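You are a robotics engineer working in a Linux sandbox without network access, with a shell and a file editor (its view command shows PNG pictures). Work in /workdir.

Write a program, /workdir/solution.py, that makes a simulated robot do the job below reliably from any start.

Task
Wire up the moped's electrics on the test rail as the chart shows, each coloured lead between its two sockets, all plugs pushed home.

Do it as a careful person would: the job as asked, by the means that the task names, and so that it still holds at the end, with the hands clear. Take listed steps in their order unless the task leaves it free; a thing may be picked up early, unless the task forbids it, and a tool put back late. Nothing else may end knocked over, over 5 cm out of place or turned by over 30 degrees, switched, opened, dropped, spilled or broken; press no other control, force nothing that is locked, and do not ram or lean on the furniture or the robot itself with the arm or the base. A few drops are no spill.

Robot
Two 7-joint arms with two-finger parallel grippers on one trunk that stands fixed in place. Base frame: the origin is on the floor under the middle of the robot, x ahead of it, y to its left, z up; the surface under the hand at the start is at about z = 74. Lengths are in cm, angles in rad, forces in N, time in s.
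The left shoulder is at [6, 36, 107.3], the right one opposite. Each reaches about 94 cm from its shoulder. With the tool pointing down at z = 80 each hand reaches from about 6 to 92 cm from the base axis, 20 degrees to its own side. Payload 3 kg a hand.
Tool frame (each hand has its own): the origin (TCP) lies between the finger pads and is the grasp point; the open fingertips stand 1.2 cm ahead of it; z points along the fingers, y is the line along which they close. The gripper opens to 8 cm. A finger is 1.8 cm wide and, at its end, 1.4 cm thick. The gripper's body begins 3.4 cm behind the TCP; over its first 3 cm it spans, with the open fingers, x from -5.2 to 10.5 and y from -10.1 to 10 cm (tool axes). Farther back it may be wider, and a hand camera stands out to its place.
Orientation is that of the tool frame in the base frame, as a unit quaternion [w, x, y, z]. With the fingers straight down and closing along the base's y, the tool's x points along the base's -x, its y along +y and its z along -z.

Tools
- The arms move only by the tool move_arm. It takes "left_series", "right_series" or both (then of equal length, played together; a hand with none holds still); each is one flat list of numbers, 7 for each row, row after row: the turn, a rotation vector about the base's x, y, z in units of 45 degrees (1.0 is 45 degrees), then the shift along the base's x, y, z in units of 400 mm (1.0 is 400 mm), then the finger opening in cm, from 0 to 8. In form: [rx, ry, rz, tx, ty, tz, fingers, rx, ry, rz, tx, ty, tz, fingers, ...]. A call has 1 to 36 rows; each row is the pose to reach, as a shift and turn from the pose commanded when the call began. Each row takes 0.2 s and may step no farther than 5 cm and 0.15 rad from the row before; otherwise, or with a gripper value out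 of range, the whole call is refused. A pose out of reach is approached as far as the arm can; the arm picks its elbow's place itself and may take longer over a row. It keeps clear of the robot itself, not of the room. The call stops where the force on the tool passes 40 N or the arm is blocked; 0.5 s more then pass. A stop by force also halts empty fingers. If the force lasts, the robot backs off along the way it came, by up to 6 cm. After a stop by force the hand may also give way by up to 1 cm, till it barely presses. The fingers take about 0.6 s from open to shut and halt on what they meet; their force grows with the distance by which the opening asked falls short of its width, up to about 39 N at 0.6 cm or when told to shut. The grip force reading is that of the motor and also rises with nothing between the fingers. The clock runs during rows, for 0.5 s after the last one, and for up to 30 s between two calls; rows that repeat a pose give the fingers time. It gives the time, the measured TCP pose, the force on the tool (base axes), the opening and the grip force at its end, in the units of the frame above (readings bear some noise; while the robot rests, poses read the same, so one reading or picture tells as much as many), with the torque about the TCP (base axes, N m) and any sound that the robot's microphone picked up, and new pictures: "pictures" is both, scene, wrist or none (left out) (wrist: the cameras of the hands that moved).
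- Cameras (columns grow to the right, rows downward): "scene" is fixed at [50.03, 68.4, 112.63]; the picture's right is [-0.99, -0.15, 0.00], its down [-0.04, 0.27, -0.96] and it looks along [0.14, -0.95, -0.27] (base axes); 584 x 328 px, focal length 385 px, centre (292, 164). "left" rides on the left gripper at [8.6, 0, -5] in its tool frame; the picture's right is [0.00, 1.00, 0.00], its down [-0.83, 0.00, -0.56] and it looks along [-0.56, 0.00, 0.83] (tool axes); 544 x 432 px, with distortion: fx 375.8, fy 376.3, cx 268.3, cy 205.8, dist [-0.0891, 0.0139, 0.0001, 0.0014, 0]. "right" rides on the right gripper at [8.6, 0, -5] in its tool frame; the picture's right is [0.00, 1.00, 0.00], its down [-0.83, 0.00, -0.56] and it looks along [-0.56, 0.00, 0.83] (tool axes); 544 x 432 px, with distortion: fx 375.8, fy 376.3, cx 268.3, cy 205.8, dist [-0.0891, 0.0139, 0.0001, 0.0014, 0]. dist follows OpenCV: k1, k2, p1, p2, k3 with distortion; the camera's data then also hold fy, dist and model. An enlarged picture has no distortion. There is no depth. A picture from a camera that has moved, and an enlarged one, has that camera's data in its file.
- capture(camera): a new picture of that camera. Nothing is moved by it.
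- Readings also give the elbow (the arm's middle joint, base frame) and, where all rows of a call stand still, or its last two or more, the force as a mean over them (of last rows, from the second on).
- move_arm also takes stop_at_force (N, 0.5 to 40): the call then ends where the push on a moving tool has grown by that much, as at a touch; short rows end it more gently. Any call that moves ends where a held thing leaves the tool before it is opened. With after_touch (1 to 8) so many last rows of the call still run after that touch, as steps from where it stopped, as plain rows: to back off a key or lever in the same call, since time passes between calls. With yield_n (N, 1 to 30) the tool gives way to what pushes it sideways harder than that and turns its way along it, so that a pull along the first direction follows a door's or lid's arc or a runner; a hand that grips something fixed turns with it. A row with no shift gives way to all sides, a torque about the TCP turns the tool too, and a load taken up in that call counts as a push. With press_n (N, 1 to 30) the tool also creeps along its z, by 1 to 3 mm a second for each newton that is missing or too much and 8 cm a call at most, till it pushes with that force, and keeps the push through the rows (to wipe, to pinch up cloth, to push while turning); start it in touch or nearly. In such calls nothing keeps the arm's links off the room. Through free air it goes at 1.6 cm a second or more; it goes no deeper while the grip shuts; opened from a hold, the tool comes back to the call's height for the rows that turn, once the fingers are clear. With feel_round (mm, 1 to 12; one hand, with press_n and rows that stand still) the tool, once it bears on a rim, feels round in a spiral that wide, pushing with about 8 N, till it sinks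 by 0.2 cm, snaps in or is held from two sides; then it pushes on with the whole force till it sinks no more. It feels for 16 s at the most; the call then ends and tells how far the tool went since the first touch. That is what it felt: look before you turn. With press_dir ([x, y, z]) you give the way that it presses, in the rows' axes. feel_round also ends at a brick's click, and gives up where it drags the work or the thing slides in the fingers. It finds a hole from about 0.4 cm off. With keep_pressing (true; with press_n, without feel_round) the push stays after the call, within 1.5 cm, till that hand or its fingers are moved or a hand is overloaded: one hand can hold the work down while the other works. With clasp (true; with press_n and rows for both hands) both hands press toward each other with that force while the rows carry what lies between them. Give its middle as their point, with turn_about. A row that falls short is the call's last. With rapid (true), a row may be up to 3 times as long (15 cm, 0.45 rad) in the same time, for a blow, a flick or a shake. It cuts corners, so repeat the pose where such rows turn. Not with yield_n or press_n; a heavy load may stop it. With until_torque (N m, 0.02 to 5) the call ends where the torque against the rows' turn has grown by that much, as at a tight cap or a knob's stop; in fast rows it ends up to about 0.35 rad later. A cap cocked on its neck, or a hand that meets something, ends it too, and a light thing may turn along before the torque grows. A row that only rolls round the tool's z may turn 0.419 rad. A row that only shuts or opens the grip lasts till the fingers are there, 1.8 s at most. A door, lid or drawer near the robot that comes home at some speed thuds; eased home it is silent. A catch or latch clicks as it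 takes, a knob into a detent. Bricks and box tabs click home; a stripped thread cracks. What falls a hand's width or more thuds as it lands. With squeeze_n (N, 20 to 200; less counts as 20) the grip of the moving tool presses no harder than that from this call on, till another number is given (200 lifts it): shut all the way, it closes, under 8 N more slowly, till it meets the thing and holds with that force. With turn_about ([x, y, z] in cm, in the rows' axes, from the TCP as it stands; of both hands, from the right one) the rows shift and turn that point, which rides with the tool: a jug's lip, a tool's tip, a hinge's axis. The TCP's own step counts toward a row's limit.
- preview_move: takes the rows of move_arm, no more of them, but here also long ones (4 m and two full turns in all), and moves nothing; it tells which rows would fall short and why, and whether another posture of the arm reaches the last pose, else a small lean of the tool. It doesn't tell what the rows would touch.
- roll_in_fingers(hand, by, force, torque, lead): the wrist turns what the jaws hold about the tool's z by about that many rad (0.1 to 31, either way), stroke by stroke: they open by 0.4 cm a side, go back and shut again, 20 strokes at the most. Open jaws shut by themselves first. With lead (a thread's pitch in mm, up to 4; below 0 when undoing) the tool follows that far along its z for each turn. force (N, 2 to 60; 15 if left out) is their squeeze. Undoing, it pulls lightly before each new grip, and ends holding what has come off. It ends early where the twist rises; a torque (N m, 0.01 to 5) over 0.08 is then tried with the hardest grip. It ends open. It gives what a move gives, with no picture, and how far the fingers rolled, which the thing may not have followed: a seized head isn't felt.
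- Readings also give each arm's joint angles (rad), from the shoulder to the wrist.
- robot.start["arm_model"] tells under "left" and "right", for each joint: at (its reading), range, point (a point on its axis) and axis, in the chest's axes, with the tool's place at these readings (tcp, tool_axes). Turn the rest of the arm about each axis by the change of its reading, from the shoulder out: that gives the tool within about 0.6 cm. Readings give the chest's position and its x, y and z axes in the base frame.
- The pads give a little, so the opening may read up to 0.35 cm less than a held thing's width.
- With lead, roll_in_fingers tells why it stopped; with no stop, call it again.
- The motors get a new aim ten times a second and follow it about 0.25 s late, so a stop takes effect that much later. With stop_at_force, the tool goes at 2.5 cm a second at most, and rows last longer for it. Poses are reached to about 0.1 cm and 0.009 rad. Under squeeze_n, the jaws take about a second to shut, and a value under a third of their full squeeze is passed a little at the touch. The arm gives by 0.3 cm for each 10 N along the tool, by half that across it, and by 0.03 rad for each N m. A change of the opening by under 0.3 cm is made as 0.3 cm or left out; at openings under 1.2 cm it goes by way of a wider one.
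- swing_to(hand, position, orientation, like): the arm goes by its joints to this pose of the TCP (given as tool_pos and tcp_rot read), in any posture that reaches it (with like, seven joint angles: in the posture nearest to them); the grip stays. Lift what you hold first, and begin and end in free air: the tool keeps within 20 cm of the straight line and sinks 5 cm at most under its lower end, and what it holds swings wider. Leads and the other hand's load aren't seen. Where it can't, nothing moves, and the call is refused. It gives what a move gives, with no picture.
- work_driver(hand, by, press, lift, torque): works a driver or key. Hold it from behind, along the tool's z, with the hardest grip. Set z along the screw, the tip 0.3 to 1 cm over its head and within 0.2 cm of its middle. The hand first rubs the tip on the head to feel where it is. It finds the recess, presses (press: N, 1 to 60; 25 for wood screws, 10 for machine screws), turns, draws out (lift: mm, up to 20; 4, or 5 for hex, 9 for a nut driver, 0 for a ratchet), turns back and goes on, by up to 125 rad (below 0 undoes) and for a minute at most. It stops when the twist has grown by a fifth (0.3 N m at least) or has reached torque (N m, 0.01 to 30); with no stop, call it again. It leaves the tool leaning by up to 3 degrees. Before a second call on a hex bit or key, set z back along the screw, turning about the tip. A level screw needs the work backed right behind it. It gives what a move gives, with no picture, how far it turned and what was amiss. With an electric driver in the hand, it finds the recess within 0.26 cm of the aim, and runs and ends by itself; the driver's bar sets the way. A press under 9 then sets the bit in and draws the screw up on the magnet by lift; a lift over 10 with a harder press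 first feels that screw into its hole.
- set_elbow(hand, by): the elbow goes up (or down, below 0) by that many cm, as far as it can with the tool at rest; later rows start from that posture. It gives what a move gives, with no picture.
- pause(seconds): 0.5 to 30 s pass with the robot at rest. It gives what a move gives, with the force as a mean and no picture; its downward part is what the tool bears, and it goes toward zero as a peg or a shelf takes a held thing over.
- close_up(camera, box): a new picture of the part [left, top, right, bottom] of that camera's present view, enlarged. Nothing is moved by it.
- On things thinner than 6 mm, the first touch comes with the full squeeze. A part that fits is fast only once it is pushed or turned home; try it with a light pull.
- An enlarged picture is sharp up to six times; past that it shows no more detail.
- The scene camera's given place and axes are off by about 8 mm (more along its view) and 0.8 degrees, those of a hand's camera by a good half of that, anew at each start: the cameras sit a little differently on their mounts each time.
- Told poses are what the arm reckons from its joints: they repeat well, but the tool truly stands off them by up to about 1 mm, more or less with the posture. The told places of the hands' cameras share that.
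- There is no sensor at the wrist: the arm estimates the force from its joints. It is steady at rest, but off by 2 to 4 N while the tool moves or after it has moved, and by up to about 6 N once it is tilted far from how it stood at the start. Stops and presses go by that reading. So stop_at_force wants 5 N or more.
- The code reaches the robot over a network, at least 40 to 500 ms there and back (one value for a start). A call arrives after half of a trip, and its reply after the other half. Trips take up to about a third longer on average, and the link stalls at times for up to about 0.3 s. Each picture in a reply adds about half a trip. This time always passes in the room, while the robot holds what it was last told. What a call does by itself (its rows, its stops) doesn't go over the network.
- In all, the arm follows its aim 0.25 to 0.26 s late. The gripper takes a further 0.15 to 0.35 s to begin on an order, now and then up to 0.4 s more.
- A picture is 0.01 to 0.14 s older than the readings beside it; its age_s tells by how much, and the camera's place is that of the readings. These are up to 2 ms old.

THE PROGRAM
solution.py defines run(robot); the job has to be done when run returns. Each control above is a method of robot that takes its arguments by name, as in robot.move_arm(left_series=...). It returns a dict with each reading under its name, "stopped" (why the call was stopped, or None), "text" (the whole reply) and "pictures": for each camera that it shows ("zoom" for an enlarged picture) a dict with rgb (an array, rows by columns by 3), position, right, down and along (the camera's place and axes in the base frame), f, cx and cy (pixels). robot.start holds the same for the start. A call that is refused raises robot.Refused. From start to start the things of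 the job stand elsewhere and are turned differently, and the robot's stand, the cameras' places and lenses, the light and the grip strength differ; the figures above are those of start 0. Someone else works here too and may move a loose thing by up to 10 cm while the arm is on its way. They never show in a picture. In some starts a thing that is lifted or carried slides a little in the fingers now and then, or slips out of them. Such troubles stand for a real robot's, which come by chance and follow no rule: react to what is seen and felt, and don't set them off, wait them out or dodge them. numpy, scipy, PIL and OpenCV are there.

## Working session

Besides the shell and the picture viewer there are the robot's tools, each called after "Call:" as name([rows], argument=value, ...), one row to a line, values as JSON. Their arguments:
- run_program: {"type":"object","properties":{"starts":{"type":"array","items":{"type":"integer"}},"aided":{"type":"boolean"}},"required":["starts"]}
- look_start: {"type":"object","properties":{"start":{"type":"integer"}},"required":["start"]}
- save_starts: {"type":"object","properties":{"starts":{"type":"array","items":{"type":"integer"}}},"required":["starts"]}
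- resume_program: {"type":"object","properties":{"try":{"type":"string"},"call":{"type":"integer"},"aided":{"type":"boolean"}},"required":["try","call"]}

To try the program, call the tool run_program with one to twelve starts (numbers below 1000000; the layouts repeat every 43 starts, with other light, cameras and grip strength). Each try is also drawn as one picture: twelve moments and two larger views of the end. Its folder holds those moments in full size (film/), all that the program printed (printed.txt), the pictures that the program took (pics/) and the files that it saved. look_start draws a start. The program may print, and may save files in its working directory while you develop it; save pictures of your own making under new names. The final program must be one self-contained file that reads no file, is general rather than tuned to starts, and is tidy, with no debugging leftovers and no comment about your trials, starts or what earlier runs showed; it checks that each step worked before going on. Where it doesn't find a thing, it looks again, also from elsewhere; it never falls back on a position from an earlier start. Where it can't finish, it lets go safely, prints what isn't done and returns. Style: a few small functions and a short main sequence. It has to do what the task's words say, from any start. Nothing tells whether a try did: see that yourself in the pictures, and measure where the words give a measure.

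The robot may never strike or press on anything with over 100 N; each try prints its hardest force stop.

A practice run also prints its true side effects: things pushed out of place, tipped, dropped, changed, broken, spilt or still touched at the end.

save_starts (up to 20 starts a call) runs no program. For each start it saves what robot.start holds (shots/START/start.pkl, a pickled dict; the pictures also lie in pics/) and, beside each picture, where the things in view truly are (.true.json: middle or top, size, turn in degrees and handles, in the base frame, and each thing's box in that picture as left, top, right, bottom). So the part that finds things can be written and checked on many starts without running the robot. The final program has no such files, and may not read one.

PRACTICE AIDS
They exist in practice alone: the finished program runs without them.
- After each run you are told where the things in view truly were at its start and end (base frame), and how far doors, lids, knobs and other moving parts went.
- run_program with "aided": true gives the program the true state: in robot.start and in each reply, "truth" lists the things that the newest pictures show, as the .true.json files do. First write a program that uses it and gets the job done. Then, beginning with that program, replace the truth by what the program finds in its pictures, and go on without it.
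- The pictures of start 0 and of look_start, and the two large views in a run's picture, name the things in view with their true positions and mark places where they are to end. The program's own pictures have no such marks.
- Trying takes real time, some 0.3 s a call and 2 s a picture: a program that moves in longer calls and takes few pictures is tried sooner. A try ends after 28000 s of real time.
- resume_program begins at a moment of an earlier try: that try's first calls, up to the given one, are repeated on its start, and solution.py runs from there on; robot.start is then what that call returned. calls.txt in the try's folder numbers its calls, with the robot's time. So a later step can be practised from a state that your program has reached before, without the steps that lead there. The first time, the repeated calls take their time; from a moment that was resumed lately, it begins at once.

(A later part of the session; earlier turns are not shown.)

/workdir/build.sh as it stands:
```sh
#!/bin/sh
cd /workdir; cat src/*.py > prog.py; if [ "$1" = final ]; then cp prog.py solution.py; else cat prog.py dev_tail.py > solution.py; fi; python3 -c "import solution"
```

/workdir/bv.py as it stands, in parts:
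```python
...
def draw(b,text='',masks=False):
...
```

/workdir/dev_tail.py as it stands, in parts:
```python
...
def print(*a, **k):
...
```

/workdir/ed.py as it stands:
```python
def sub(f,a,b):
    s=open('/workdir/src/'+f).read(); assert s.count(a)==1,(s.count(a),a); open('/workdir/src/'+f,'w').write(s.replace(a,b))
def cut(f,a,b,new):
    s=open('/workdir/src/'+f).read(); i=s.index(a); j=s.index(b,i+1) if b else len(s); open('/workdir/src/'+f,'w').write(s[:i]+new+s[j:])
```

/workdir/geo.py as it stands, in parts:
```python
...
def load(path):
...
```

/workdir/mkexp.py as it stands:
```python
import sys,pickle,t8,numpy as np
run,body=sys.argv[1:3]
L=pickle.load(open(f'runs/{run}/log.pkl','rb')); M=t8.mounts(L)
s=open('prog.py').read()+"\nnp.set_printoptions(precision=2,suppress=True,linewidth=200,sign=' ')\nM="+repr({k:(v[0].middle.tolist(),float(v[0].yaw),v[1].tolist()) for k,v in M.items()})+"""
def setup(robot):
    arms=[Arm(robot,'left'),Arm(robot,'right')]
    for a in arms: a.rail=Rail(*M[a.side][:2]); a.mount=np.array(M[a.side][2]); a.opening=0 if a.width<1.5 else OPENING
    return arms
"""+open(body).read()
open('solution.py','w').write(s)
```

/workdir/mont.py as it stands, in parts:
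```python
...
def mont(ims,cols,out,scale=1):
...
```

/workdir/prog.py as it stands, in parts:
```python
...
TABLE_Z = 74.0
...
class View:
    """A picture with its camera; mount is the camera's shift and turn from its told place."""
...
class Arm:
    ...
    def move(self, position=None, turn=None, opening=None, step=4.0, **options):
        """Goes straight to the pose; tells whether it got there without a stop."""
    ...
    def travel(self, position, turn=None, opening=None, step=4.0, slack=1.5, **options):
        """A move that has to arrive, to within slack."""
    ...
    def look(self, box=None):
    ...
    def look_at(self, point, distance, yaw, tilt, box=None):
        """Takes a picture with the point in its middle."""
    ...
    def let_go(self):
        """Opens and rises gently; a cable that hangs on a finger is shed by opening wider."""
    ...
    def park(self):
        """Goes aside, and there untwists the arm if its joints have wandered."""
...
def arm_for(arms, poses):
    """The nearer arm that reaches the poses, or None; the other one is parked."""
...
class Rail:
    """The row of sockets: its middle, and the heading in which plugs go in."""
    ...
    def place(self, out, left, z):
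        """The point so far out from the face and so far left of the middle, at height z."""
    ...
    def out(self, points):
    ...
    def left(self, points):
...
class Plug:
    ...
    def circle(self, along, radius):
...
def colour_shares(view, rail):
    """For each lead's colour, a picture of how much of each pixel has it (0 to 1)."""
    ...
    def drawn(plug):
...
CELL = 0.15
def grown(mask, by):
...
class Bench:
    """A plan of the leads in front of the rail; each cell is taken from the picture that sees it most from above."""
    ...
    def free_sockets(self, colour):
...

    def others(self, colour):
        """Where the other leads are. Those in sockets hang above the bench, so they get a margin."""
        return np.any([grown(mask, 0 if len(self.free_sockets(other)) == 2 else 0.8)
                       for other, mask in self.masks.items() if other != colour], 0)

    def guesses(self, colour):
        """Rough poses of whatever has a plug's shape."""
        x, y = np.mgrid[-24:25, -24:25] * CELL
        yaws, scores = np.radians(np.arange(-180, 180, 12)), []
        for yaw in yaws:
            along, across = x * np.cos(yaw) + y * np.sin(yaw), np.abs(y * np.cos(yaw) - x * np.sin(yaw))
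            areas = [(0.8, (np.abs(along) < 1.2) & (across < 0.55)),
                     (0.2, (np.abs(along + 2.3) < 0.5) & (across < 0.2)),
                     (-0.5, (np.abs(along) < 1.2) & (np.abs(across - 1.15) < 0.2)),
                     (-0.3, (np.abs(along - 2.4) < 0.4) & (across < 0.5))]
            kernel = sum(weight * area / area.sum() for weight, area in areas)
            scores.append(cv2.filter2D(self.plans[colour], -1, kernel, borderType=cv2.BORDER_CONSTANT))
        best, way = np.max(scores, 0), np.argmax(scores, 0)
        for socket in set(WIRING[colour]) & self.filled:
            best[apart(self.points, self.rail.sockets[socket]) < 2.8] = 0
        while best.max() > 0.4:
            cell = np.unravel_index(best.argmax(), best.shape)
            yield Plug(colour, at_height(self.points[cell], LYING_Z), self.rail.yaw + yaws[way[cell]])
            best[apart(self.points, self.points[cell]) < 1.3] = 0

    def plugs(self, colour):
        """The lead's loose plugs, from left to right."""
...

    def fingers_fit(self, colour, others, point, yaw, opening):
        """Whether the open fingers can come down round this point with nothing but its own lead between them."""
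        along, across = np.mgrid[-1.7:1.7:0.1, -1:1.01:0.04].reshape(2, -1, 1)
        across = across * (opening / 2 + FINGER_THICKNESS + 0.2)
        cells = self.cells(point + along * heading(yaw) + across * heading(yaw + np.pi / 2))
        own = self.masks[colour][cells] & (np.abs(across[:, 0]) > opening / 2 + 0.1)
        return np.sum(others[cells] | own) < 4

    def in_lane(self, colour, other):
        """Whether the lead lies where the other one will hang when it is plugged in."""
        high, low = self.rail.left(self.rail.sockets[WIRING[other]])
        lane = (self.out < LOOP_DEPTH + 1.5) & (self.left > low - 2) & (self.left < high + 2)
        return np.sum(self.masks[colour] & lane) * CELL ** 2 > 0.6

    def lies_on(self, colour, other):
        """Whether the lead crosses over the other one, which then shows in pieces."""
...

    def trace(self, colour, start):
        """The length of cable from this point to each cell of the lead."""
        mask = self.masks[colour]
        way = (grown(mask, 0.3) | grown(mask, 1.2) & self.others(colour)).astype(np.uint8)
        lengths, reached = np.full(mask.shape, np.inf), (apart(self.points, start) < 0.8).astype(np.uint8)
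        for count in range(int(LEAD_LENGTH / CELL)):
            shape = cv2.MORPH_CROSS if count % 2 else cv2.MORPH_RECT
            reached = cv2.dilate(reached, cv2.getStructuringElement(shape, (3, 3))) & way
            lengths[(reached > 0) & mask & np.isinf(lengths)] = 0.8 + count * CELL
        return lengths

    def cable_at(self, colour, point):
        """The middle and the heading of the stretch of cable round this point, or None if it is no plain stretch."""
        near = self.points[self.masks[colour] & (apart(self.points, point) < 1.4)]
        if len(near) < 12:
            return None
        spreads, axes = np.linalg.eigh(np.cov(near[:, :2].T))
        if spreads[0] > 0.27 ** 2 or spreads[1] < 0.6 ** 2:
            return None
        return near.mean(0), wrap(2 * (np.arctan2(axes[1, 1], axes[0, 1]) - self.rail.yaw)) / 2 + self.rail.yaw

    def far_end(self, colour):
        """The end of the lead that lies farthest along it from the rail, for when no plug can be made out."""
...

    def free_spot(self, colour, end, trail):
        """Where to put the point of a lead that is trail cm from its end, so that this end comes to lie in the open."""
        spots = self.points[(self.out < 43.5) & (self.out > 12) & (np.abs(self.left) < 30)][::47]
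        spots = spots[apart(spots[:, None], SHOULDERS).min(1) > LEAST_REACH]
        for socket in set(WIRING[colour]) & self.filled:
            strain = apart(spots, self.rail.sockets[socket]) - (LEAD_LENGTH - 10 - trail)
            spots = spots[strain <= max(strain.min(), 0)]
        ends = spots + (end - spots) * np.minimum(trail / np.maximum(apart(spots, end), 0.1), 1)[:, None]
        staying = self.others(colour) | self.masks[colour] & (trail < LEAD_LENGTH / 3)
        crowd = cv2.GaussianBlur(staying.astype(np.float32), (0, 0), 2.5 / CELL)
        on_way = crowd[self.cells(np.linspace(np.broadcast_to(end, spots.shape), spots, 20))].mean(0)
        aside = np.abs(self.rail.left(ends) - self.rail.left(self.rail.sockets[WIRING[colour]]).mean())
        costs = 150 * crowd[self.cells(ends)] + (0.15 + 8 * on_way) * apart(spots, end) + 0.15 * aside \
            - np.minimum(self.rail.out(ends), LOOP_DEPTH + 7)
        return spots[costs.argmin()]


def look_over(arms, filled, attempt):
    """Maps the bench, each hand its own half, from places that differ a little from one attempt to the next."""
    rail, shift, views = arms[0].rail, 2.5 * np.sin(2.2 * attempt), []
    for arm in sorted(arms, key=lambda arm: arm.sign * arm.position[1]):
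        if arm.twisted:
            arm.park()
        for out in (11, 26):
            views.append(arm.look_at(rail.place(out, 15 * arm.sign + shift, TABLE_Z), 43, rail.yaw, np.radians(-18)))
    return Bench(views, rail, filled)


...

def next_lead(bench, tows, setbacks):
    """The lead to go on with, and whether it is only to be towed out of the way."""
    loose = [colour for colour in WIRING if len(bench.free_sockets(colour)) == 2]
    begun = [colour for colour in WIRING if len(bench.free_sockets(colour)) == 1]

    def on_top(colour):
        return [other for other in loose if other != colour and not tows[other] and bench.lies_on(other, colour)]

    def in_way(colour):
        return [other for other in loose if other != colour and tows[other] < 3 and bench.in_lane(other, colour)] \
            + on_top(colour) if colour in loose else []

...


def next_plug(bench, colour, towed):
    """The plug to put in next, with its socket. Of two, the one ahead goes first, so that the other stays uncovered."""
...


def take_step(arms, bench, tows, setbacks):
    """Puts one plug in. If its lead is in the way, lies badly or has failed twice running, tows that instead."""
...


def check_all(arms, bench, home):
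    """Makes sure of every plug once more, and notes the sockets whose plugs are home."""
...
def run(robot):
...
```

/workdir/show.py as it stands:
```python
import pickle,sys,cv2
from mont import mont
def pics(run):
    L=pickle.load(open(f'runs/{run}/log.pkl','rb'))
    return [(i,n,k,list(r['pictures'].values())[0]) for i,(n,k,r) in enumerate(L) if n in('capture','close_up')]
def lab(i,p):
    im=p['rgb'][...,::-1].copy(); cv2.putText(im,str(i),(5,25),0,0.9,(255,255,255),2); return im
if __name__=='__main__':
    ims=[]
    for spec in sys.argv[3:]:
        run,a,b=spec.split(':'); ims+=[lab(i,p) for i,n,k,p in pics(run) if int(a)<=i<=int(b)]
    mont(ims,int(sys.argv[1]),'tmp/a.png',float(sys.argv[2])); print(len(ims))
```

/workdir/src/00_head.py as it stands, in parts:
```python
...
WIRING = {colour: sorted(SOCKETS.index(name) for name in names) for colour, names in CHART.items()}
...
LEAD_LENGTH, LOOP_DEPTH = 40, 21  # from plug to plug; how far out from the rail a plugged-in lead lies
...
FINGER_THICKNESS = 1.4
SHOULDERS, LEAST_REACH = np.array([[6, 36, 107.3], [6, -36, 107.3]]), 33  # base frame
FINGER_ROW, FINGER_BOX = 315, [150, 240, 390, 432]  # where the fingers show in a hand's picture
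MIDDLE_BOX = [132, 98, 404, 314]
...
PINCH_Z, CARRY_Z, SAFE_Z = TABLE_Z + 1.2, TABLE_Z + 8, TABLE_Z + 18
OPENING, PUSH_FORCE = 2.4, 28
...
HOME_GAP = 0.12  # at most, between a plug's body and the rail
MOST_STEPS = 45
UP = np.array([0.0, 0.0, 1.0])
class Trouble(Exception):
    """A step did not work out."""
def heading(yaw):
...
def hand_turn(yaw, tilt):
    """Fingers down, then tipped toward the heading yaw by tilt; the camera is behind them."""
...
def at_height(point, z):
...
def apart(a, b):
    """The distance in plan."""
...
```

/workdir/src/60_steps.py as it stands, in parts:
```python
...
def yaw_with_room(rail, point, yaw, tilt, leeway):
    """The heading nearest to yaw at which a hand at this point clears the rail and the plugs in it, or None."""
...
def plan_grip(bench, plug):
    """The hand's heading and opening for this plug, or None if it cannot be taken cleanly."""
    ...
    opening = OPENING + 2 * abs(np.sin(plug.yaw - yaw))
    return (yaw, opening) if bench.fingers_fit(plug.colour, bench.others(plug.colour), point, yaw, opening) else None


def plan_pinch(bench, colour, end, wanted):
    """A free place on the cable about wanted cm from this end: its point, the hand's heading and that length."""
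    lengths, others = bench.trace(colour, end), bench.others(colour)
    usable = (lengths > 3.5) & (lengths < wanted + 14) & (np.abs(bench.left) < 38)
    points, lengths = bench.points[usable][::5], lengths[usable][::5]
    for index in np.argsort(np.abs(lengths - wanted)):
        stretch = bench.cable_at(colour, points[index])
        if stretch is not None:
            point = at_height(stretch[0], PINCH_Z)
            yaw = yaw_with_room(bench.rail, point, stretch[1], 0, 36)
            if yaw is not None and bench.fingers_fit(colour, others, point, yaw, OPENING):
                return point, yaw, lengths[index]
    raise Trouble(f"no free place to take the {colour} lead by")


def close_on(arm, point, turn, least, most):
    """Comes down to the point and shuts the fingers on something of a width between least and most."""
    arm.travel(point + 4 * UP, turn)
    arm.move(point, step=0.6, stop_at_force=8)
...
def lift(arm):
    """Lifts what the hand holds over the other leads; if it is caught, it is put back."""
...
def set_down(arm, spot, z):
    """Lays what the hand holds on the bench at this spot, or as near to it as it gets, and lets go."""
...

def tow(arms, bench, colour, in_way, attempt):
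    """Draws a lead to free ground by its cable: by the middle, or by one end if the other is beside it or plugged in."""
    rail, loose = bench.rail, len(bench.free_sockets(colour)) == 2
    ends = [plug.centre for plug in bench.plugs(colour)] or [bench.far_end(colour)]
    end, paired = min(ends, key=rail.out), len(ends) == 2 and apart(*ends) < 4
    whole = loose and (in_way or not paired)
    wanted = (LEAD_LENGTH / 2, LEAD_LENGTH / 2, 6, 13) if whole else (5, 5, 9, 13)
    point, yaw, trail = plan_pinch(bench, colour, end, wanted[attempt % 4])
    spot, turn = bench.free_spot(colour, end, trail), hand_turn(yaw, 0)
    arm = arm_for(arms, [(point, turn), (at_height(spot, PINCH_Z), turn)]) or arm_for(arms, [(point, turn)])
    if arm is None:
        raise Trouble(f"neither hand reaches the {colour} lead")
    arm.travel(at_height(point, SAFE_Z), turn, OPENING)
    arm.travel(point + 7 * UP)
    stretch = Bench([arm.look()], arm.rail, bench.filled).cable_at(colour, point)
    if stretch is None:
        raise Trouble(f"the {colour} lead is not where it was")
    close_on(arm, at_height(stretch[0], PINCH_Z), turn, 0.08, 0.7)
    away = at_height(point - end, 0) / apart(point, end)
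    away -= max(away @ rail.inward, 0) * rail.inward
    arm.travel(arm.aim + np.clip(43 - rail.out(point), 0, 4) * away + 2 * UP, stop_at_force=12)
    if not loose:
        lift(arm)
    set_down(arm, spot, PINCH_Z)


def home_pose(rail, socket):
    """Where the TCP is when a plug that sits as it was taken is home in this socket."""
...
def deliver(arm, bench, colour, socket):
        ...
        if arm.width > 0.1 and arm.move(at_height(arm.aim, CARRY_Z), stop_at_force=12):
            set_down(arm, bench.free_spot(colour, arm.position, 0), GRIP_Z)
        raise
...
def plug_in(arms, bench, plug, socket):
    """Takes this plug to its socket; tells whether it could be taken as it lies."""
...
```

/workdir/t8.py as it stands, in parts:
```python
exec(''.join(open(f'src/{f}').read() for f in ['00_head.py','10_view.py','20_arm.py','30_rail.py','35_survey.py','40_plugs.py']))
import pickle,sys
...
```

View /workdir/tmp/a.png

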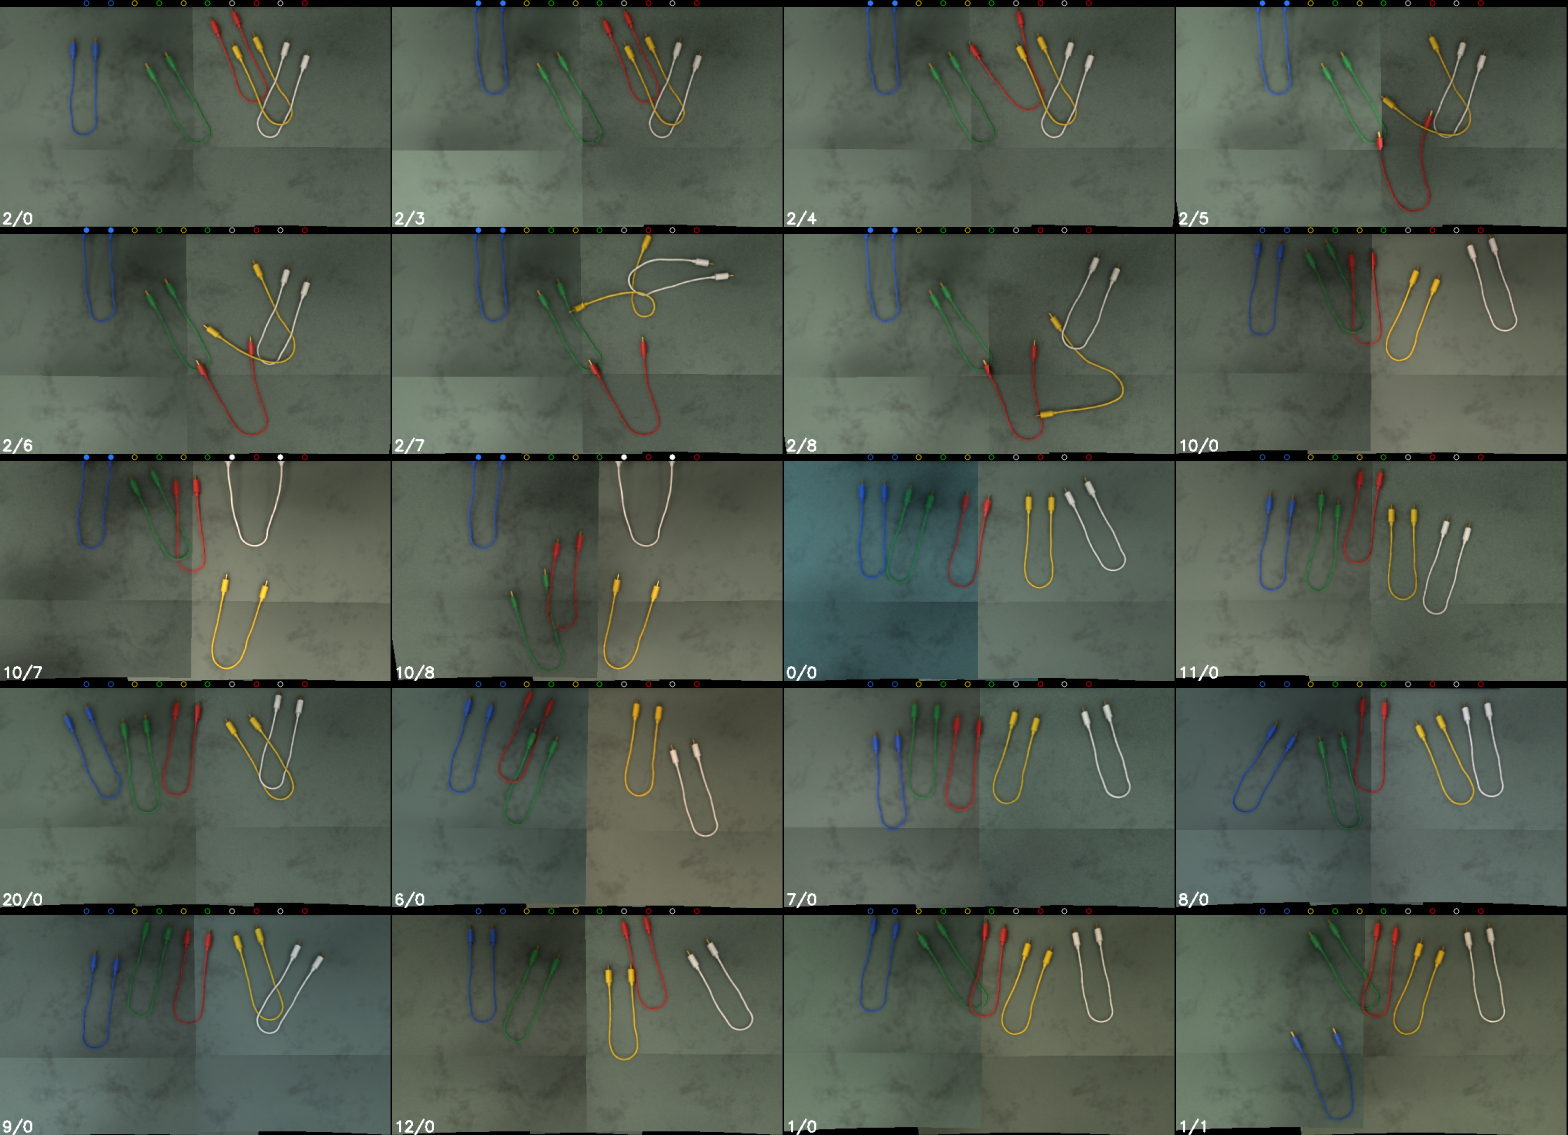

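```bash
cd /workdir && python3 - <<'E'
from ed import *
cut('50_bench.py','    def others(','    def guesses(','''    def others(self, colour):
        """Where the other leads are. Near the rail those in sockets hang above the bench, so they get a margin."""
        return np.any([mask | grown(mask, 0.8) & (self.out < 17) & (len(self.free_sockets(other)) < 2)
                       for other, mask in self.masks.items() if other != colour], 0)

''')
cut('50_bench.py','    def fingers_fit(','    def in_lane(','''    def clash(self, colour, others, point, yaw, opening, length):
        """The area of other leads, and of its own under the fingers, where the open fingers come down round a point."""
        half_width = opening / 2 + FINGER_THICKNESS + 0.2
        along, across = np.mgrid[-length / 2:length / 2:0.1, -half_width:half_width:0.1].reshape(2, -1, 1)
        cells = self.cells(point + along * heading(yaw) + across * heading(yaw + np.pi / 2))
        own = self.masks[colour][cells] & (np.abs(across[:, 0]) > opening / 2 + 0.1)
        return np.sum(others[cells] | own) * 0.1 ** 2

''')
sub('50_bench.py','''    def trace(self''','''    def hems_in(self, colour, other):
        """Whether the lead crosses the other one and reaches farther out, so that the other would drag it along."""
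        mask, inner = self.masks[colour], self.masks[other]
        return np.any(grown(mask, 0.45) & inner) and self.out[mask].max() > self.out[inner].max()

    def trace(self''')
sub('50_bench.py','''        near = self.points[self.masks[colour] & (apart(self.points, point) < 1.4)]
''','''        cable = self.points[self.masks[colour]]
        near = cable[apart(cable, point) < 1.4]
''')
cut('50_bench.py','    def free_spot(','def look_over','''    def spots(self, colour, trail):
        """The places within easy reach to which the point of a lead that is trail cm from its end can be drawn."""
        spots = self.points[(self.out < 43.5) & (self.out > 12) & (np.abs(self.left) < 30)][::47]
        spots = spots[apart(spots[:, None], SHOULDERS).min(1) > LEAST_REACH]
        for socket in set(WIRING[colour]) & self.filled:
            strain = apart(spots, self.rail.sockets[socket]) - (LEAD_LENGTH - 10 - trail)
            spots = spots[strain <= max(strain.min(), 0)]
        return spots

    def free_spot(self, colour, point, ends, trail):
        """Where to put this point of a lead, trail cm along it from these ends, so that they come to lie in the open.

        A short end rides along stiffly. A long one swings in behind the hand, and twists if it is pushed back.
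        """
        spots, ends, limp = self.spots(colour, trail), np.array(ends)[:, None], np.clip((trail - 7) / 3, 0, 1)
        way = apart(spots, point)
        swung = limp * np.minimum(way / 40, 1)[:, None]
        behind = (ends - spots) * (trail / np.maximum(apart(ends, spots), trail + 0.1))[..., None]
        landed = spots + swung * behind + (1 - swung) * (ends - point)
        staying = self.others(colour) | self.masks[colour] & (trail < LEAD_LENGTH / 3)
        crowd = cv2.GaussianBlur(staying.astype(np.float32), (0, 0), 2.5 / CELL)

        def crowd_between(first, last):
            return crowd[self.cells(np.linspace(first, last, 15))].mean(0)

        out_enough = LOOP_DEPTH + 7 if len(self.free_sockets(colour)) == 2 else 17
        aside = self.rail.left(landed) - self.rail.left(self.rail.sockets[WIRING[colour]]).mean()
        pushed_back = np.maximum(apart(ends, point) - apart(ends, spots), 0)
        cramped = np.maximum(EASY_REACH - apart(landed[..., None, :], SHOULDERS).min(2), 0)
        costs = 150 * crowd[self.cells(landed)] + 100 * crowd_between(landed, spots) + 0.15 * np.abs(aside) \\
            + 2 * limp * pushed_back + 0.7 * cramped - np.minimum(self.rail.out(landed), out_enough)
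        return spots[(costs.max(0) + (0.15 + 8 * crowd_between(point, spots)) * way).argmin()]


''')
sub('00_head.py','''SHOULDERS, LEAST_REACH = np.array([[6, 36, 107.3], [6, -36, 107.3]]), 33  # base frame
''','''SHOULDERS = np.array([[6, 36, 107.3], [6, -36, 107.3]])  # base frame
LEAST_REACH, EASY_REACH = 33, 46  # in plan from a shoulder: to a cable, and to a plug
''')
sub('00_head.py','MOST_STEPS = 45','MOST_STEPS = 60')
sub('60_steps.py','''    return (yaw, opening) if bench.fingers_fit(plug.colour, bench.others(plug.colour), point, yaw, opening) else None
''','''    clash = bench.clash(plug.colour, bench.others(plug.colour), point, yaw, opening, 3.4)
    return (yaw, opening) if clash < 0.05 else None
''')
cut('60_steps.py','def plan_pinch(','def close_on(','''def plan_pinch(bench, colour, end, wanted):
    """The freest place on the cable about wanted cm from this end: its point, that length, heading and opening."""
    lengths, others, places = bench.trace(colour, end), bench.others(colour), []
    usable = (lengths > 3.5) & (lengths < wanted + 14) & (np.abs(bench.left) < 38)
    for point, length in zip(bench.points[usable][::5], lengths[usable][::5]):
        stretch = bench.cable_at(colour, point)
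        yaw = stretch and yaw_with_room(bench.rail, at_height(stretch[0], PINCH_Z), stretch[1], 0, 36)
        if yaw is not None:
            point = at_height(stretch[0], PINCH_Z)
            for opening, finger_length, cost in [(OPENING, 3.4, 0), (1.4 + 2 * abs(np.sin(yaw - stretch[1])), 2.3, 2)]:
                cost += abs(length - wanted) + 50 * bench.clash(colour, others, point, yaw, opening, finger_length)
                places.append((cost, point, length, yaw, opening))
    if not places:
        raise Trouble(f"no place to take the {colour} lead by")
    return min(places, key=lambda place: place[0])[1:]


''')
cut('60_steps.py','def tow(','def home_pose','''def tow(arms, bench, colour, in_way, attempt):
    """Draws a lead to free ground by its cable: by the middle, or by one end if the other is beside it or plugged in."""
    rail, loose = bench.rail, len(bench.free_sockets(colour)) == 2
    ends = sorted([plug.centre for plug in bench.plugs(colour)] or [bench.far_end(colour)], key=rail.out)
    whole = loose and (in_way or len(ends) < 2 or apart(*ends) > 4)
    wanted = (LEAD_LENGTH / 2, LEAD_LENGTH / 2, 6, 13) if whole else (5, 5, 9, 13)
    point, trail, yaw, opening = plan_pinch(bench, colour, ends[0], wanted[attempt % 4])
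    spot, turn = bench.free_spot(colour, point, ends if trail > 16 else ends[:1], trail), hand_turn(yaw, 0)
    arm = arm_for(arms, [(point, turn), (at_height(spot, PINCH_Z), turn)]) or arm_for(arms, [(point, turn)])
    if arm is None:
        raise Trouble(f"neither hand reaches the {colour} lead")
    arm.travel(at_height(point, SAFE_Z), turn, opening)
    arm.travel(point + 7 * UP)
    stretch = Bench([arm.look()], arm.rail, bench.filled).cable_at(colour, point)
    if stretch is None:
        raise Trouble(f"the {colour} lead is not where it was")
    close_on(arm, at_height(stretch[0], PINCH_Z), turn, 0.08, 0.7)
    away = at_height(point - ends[0], 0) / apart(point, ends[0])
    away -= max(away @ rail.inward, 0) * rail.inward
    arm.travel(arm.aim + np.clip(43 - rail.out(point), 0, 4) * away + 2 * UP, stop_at_force=12)
    if not loose:
        lift(arm)
    set_down(arm, spot, PINCH_Z)


''')
sub('60_steps.py','bench.free_spot(colour, arm.position, 0)','bench.free_spot(colour, arm.position, [arm.position], 0)')
cut('70_main.py','def next_lead(','def next_plug','''class Record:
    """For each lead: how often it was towed, and how many steps and grabs have gone by since it last got on."""

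    def __init__(self):
        self.tows, self.steps, self.grabs = Counter(), Counter(), Counter()


def next_lead(bench, record):
    """The lead to go on with, and whether it is only to be towed out of the way."""
    loose = [colour for colour in WIRING if len(bench.free_sockets(colour)) == 2]
    begun = [colour for colour in WIRING if len(bench.free_sockets(colour)) == 1]
    untowed, movable = [[colour for colour in loose if record.tows[colour] < most] for most in (1, 3)]

    def in_way(colour):
        return [other for other in movable if other != colour and colour in loose
                and (bench.in_lane(other, colour) or other in untowed and bench.lies_on(other, colour))]

    def outermost(colour):
        outer = [other for other in untowed if bench.hems_in(other, colour)]
        return outermost(outer[0]) if outer else colour

    colour = min(begun + loose, key=lambda colour: (record.steps[colour] // 5, len(in_way(colour))))
    if in_way(colour):
        return outermost(in_way(colour)[0]), True
    trapped = any(bench.in_lane(colour, other) and bench.lies_on(other, colour) for other in WIRING if other not in loose)
    return colour, colour in movable and trapped


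''')
cut('70_main.py','def take_step(','def check_all','''def take_step(arms, bench, record):
    """Puts one plug in. If its lead is in the way, lies badly or has failed twice running, tows that instead."""
    colour, tow_only = next_lead(bench, record)
    record.steps[colour] += 1
    record.grabs[colour] += 1
    choice = None if tow_only or record.grabs[colour] > 2 else next_plug(bench, colour, record.tows[colour])
    if choice and plug_in(arms, bench, *choice):
        record.steps[colour] = record.grabs[colour] = 0
        return
    record.tows[colour] += 1
    record.grabs[colour] = 0
    tow(arms, bench, colour, tow_only, record.tows[colour] - 1)
    record.steps[colour] -= tow_only


''')
E
./build.sh; cat > t18.py <<'E'
"""t18.py cols scale run:step[:colour[:attempt]] : what the planner would do on logged benches"""
import sys,pickle,time
from prog import *
import prog
from bv import draw,mont
ims=[]
for spec in sys.argv[3:]:
    run,n,*r=spec.split(':'); i,P,m,mid,yaw,f=pickle.load(open(f'runs/{run}/bench.pkl','rb'))[int(n)]
    b=Bench([View(*p) for p in P],Rail(mid,yaw),f); rec=Record(); t=time.process_time()
    colour,only=next_lead(b,rec)
    if r: colour,only=[c for c in WIRING if c[0]==r[0][0]][0],r[0][-1]=='!'
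    ch=None if only else next_plug(b,colour,1); g=ch and plan_grip(b,ch[0])
    im=draw(b,f"{run[9:]}/{n} {colour[0]}{'!' if only else ''} {'pick' if g else 'tow'}")
    px=lambda p:(int(im.shape[1]-1-b.cells(p)[1]),int(im.shape[0]-1-b.cells(p)[0]))
    if g: cv2.circle(im,px(ch[0].centre),14,(255,0,255),2)
    else:
        fs=Bench.free_spot; got={}
        def spy(s,c,p,e,tr): got.update(p=p,e=e,tr=tr,s=fs(s,c,p,e,tr)); raise Trouble('')
        Bench.free_spot=spy; pp=prog.plan_pinch
        def spy2(*a): got['pp']=pp(*a); return got['pp']
        prog.plan_pinch=spy2
        try: tow(None,b,colour,only,int(r[1]) if len(r)>1 else 0)
        except Trouble as e: print(e,end='')
        Bench.free_spot=fs; prog.plan_pinch=pp
        if 's' in got:
            p,l,y,o=got['pp']; cv2.arrowedLine(im,px(got['p']),px(got['s']),(255,0,255),2,tipLength=0.08)
            for sg in(1,-1): cv2.polylines(im,[np.array([px(p+a*heading(y)+sg*c*heading(y+np.pi/2)) for a,c in[(-.9,o/2),(.9,o/2),(.9,o/2+1.4),(-.9,o/2+1.4)]])],True,(255,255,0),1)
            for e in got['e']: cv2.line(im,px(got['s']),px(got['s']+e-got['p']),(200,200,200),1)
    ims.append(im); print(spec,round(time.process_time()-t,1),end=' | ')
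mont(ims,int(sys.argv[1]),'tmp/a.png',float(sys.argv[2]))
E
python3 t18.py 4 0.7 012_start2:2 012_start2:6:y!:1 012_start2:8:g 015_start10:7 015_start3:0 015_start3:3 015_start3:8:y 015_start3:8:y:2 015_start3:14:y 015_start3:22:r 015_start3:22:y 015_start8:18:r 015_start8:19:r 015_start8:21:r 015_start8:16:r 015_start1:0:b 015_start1:6:r 015_start6:0 015_start6:5:g 012_start20:0
```

```text
012_start2:2 1.8 | 012_start2:6:y!:1 1.7 | 012_start2:8:g 2.6 | 015_start10:7 1.6 | 015_start3:0 1.6 | 015_start3:3 1.6 | 015_start3:8:y 2.8 | 015_start3:8:y:2 2.5 | 015_start3:14:y 2.8 | 015_start3:22:r 2.9 | 015_start3:22:y 3.2 | 015_start8:18:r 3.0 | 015_start8:19:r 3.0 | 015_start8:21:r 3.0 | 015_start8:16:r 3.2 | 015_start1:0:b 2.0 | 015_start1:6:r 1.8 | 015_start6:0 1.3 | 015_start6:5:g 2.2 | 012_start20:0 1.1 | 
```

View /workdir/tmp/a.png

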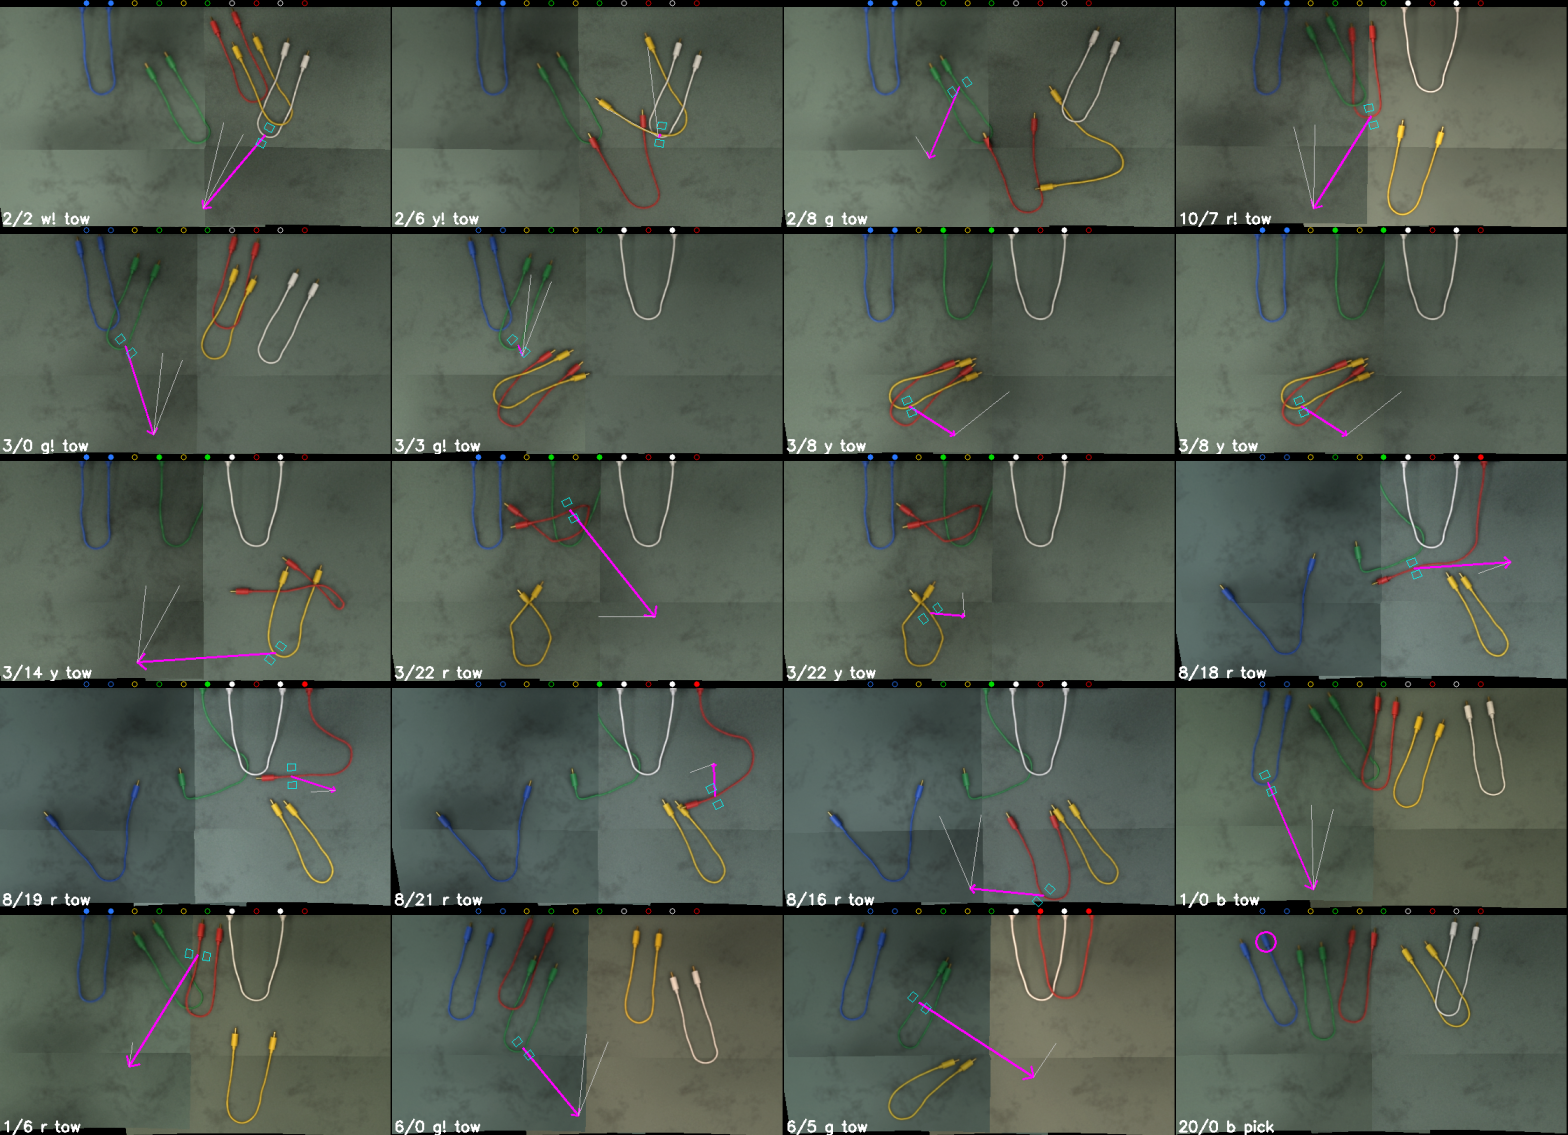

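```bash
cd /workdir && python3 - <<'E'
from ed import *
sub('50_bench.py','''        return spots[(costs.max(0) + (0.15 + 8 * crowd_between(point, spots)) * way).argmin()]
''','''        costs = costs.max(0) + (0.15 + 8 * crowd_between(point, spots)) * way
        return spots[np.argmin(costs + 1000 * (way < 0.6 * trail))]
''')
sub('50_bench.py','0.7 * cramped - np.minimum(','0.7 * cramped - 1.4 * np.minimum(')
E
./build.sh; python3 lg.py 015_start3:496:516 | cut -c1-150; python3 show.py 5 0.55 015_start3:496:523
```

```text
496 preview_move every row is in reach
497 l 6 d [ -1.14   1.45 -15.95] o2.4  -> [42.09 14.16 92.01] F [-0.3 -0.2  2.5] w 2.37 0.1   
498 l 3 d [-0.   -0.01 -9.8 ] o2.4  -> [42.05 14.16 82.21] F [-0.8 -0.6  1.6] w 2.37 0.0   
499 capture 
500 l 1 d [-0.05 -0.09 -3.  ] o2.4  -> [42.02 14.04 79.22] F [-0.5 -0.5  1.1] w 2.37 0.0   
501 l 7 d [-0.    0.   -4.01] o2.4 {'stop_at_force': 8} -> [42.07 14.07 75.26] F [-0.6 -1.6  1.5] w 2.36 0.0   
502 l 1 d [0. 0. 0.] o0.0  -> [42.06 14.09 75.25] F [-1.1  0.8  4.1] w 0.22 31.9   
503 l 2 d [-3.2  2.4  2. ] o0.0 {'stop_at_force': 12} -> [38.87 16.44 77.2 ] F [ 0.4 -1.8  0.9] w 0.22 32.4   
504 l 10 d [  6.86 -17.72   4.8 ] o0.0 {'stop_at_force': 12} -> [45.7  -1.29 81.96] F [0.4 0.3 0.2] w 0.22 32.1   
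505 l 7 d [ 0.   0.  -6.4] o0.0 {'stop_at_force': 8} -> [45.67 -1.27 75.58] F [ 0.4 -1.2  0.8] w 0.22 31.8   
506 l 1 d [0. 0. 0.] o4.5  -> [45.68 -1.26 75.59] F [ 0.6 -1.1  0.8] w 4.49 0.1   
507 l 5 d [ 0.   0.  16.4] o4.5 {'stop_at_force': 12} -> [45.67 -1.28 92.03] F [-0.9 -0.7 -0.5] w 4.49 0.0   
508 l 7 d [12.55 17.14 15.97] o2.4  -> [ 58.19  15.87 107.99] F [ 0.9 -0.3  1. ] w 2.39 0.1   
509 capture 
510 l 4 d [-14.98   0.03  -0.01] o2.4  -> [ 43.31  15.89 107.99] F [1.1 0.8 0.9] w 2.39 0.0   
511 capture 
512 r 9 d [12.16 31.89 -0.  ] o2.4  -> [ 58.1  -14.16 107.97] F [-1.2 -0.3 -0.6] w 2.42 0.0   
513 capture 
514 r 4 d [-14.97   0.04   0.  ] o2.4  -> [ 43.08 -14.15 107.95] F [-0.5 -1.   0. ] w 2.42 0.2   
515 capture 
516 r 4 d [15.04  0.59  0.01] o2.4  -> [ 58.2  -13.58 108.01] F [-1.2 -1.6 -0.8] w 2.42 0.1   
9
```

View /workdir/tmp/a.png

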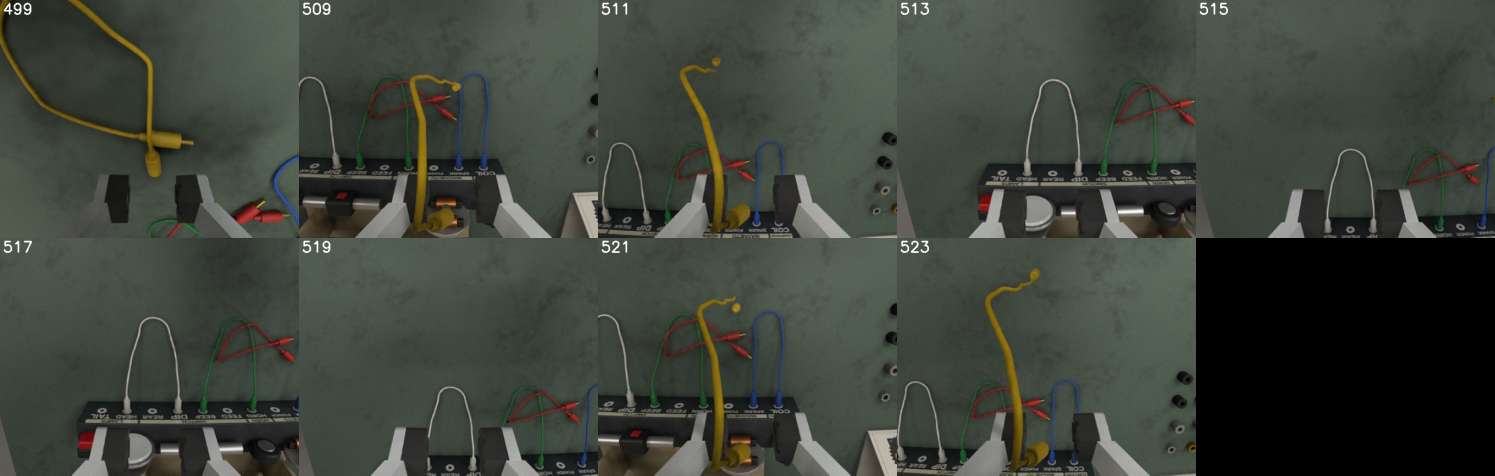

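```bash
cd /workdir && cat > t19.py <<'E'
import pickle,glob
from prog import *
from multiprocessing import Pool
def one(d):
    o=[]
    for n,(i,P,m,mid,yaw,f) in enumerate(pickle.load(open(d+'/bench.pkl','rb'))):
        for k,p in enumerate(P):
            sh=colour_shares(View(*p),Rail(mid,yaw))
            v={c:cv2.erode((s>0.25).astype(np.uint8),np.ones((7,7)))[200:290,170:370].any(1).mean() for c,s in sh.items()}
            c=max(v,key=v.get); o.append((round(v[c],2),d[5:],n,k,c))
    return o
R=sorted(sum(Pool(2).map(one,sorted(glob.glob('runs/01[25]*'))),[]),reverse=True)
hook=[r for r in R if r[1]=='015_start3' and r[2]>=23]; rest=[r for r in R if r not in hook]
print(len(R),[r[0] for r in hook][::3],rest[:8])
E
python3 t19.py; cat > tmp/e5.py <<'E'
def run(robot):
    left,right=setup(robot); arm=left; rail=arm.rail
    right.park()
    turn=hand_turn(rail.yaw,0)
    def pic(): robot.capture(camera='left'); robot.capture(camera='scene')
    arm.travel(rail.place(28,5,108),turn); arm.travel(rail.place(32,5,86),turn,8.0,step=2); pic()
    for a in (70,-70):
        arm.move(turn=Rotation.from_rotvec(np.radians(a)*rail.inward)*turn,stop_at_force=15); print(a,arm.position,arm.stopped,np.degrees((arm.turn*turn.inv()).as_rotvec()),arm.twisted); pic()
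    arm.move(turn=turn); arm.let_go(); arm.look_at(rail.place(26,15,TABLE_Z),43,rail.yaw,np.radians(-18)); robot.capture(camera='scene')
E
python3 mkexp.py 015_start3 tmp/e5.py
```

```text
960 [np.float64(1.0), np.float64(1.0), np.float64(1.0), np.float64(1.0), np.float64(1.0), np.float64(1.0), np.float64(1.0), np.float64(1.0), np.float64(1.0), np.float64(0.99), np.float64(0.96), np.float64(0.93), np.float64(0.86), np.float64(0.81), np.float64(0.76), np.float64(0.0), np.float64(0.0), np.float64(0.0), np.float64(0.0), np.float64(0.0), np.float64(0.0), np.float64(0.0), np.float64(0.0), np.float64(0.0), np.float64(0.0), np.float64(0.0), np.float64(0.0), np.float64(0.0), np.float64(0.0), np.float64(0.0)] [(np.float64(0.51), '015_start8', 4, 1, 'blue'), (np.float64(0.49), '015_start6', 6, 3, 'green'), (np.float64(0.49), '012_start20', 1, 0, 'blue'), (np.float64(0.44), '015_start1', 7, 0, 'green'), (np.float64(0.44), '015_start1', 5, 2, 'green'), (np.float64(0.43), '015_start8', 11, 2, 'yellow'), (np.float64(0.43), '015_start8', 8, 2, 'yellow'), (np.float64(0.43), '015_start8', 6, 0, 'yellow')]
```

Call:
resume_program(try="015_start3", call=511)

```text
start 3: the program ran to its end; ended at 1052 s after 16 calls; force stops 1, the hardest at 40 N; side effects: none; picture: runs/018_start3/film.png
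truly, at the start (base frame, cm): blue lead middle [61.2, 20.2, 74.4]; blue plug middle [71.3, 24.8, 74.6], turned -78.0 degrees; blue plug middle [72.2, 20.2, 74.6], turned -79.0 degrees; yellow lead middle [54.4, -5.8, 74.4]; yellow plug middle [65.3, -8.3, 74.6], turned -110.0 degrees; yellow plug middle [63.2, -12.0, 74.6], turned -117.0 degrees; green lead middle [57.0, 14.6, 74.4]; green plug middle [67.8, 12.9, 74.6], turned -109.0 degrees; green plug middle [66.3, 8.6, 74.6], turned -112.0 degrees; white lead middle [53.7, -18.2, 74.3]; white plug middle [64.4, -20.9, 74.6], turned -117.0 degrees; white plug middle [62.3, -25.2, 74.6], turned -117.0 degrees; red lead middle [61.1, -7.7, 74.3]; red plug middle [72.1, -8.1, 74.6], turned -106.0 degrees; red plug middle [70.9, -12.8, 74.6], turned -105.0 degrees; wiring chart middle [91.1, 0.3, 95.8], turned -88.0 degrees
truly, at the end (base frame, cm): blue lead middle [62.9, 21.1, 76.1]; blue plug middle [73.4, 23.4, 78.0], turned -90.0 degrees; blue plug middle [73.4, 18.2, 78.0], turned -90.0 degrees; yellow lead middle [34.8, 5.1, 74.6]; yellow plug middle [41.2, -0.8, 74.9], turned -158.0 degrees; yellow plug middle [44.3, 6.8, 74.7], turned -61.0 degrees; green lead middle [63.1, 3.3, 75.9]; green plug middle [73.4, 7.8, 78.0], turned -90.0 degrees; green plug middle [73.4, -2.6, 78.0], turned -90.0 degrees; white lead middle [63.0, -12.8, 76.1]; white plug middle [73.4, -7.8, 78.0], turned -90.0 degrees; white plug middle [73.4, -18.2, 78.0], turned -90.0 degrees; red lead middle [60.8, 6.0, 75.3]; red plug middle [63.8, 16.0, 74.7], turned -37.0 degrees; red plug middle [60.4, 14.3, 74.8], turned 5.0 degrees
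70 [ 42.43   5.16  86.11] None [70.05 -0.32 -0.13] False
-70 [ 42.44   5.05  86.03] None [-69.8    0.08  -0.01] False
```

```bash
cd /workdir && ls runs/018_start3/pics/*.png | tail -12; cat runs/018_start3/calls.txt | tail -17 | cut -c1-160; python3 - <<'E'
import cv2,glob
from mont import mont
f=sorted(glob.glob('runs/018_start3/pics/*.png'))[-8:]
mont([cv2.resize(cv2.imread(x),(544,432 if 'scene' not in x else 306)) for x in f],4,'tmp/a.png',0.7)
E
```

```text
runs/018_start3/pics/567_left.png
runs/018_start3/pics/570_left.png
runs/018_start3/pics/571_scene.png
runs/018_start3/pics/573_left.png
runs/018_start3/pics/574_scene.png
runs/018_start3/pics/576_left.png
runs/018_start3/pics/577_scene.png
runs/018_start3/pics/582_left.png
runs/018_start3/pics/583_scene.png
511 1028.2 s capture
512 1030.4 s move_arm
513 1033.7 s move_arm
514 1033.9 s capture
515 1034.2 s capture
516 1036.8 s move_arm
517 1037.0 s capture
518 1037.3 s capture
519 1042.5 s move_arm
520 1042.7 s capture
521 1043.0 s capture
522 1045.6 s move_arm
523 1046.9 s move_arm
524 1050.0 s move_arm
525 1051.7 s move_arm
526 1051.8 s capture
527 1052.1 s capture
```

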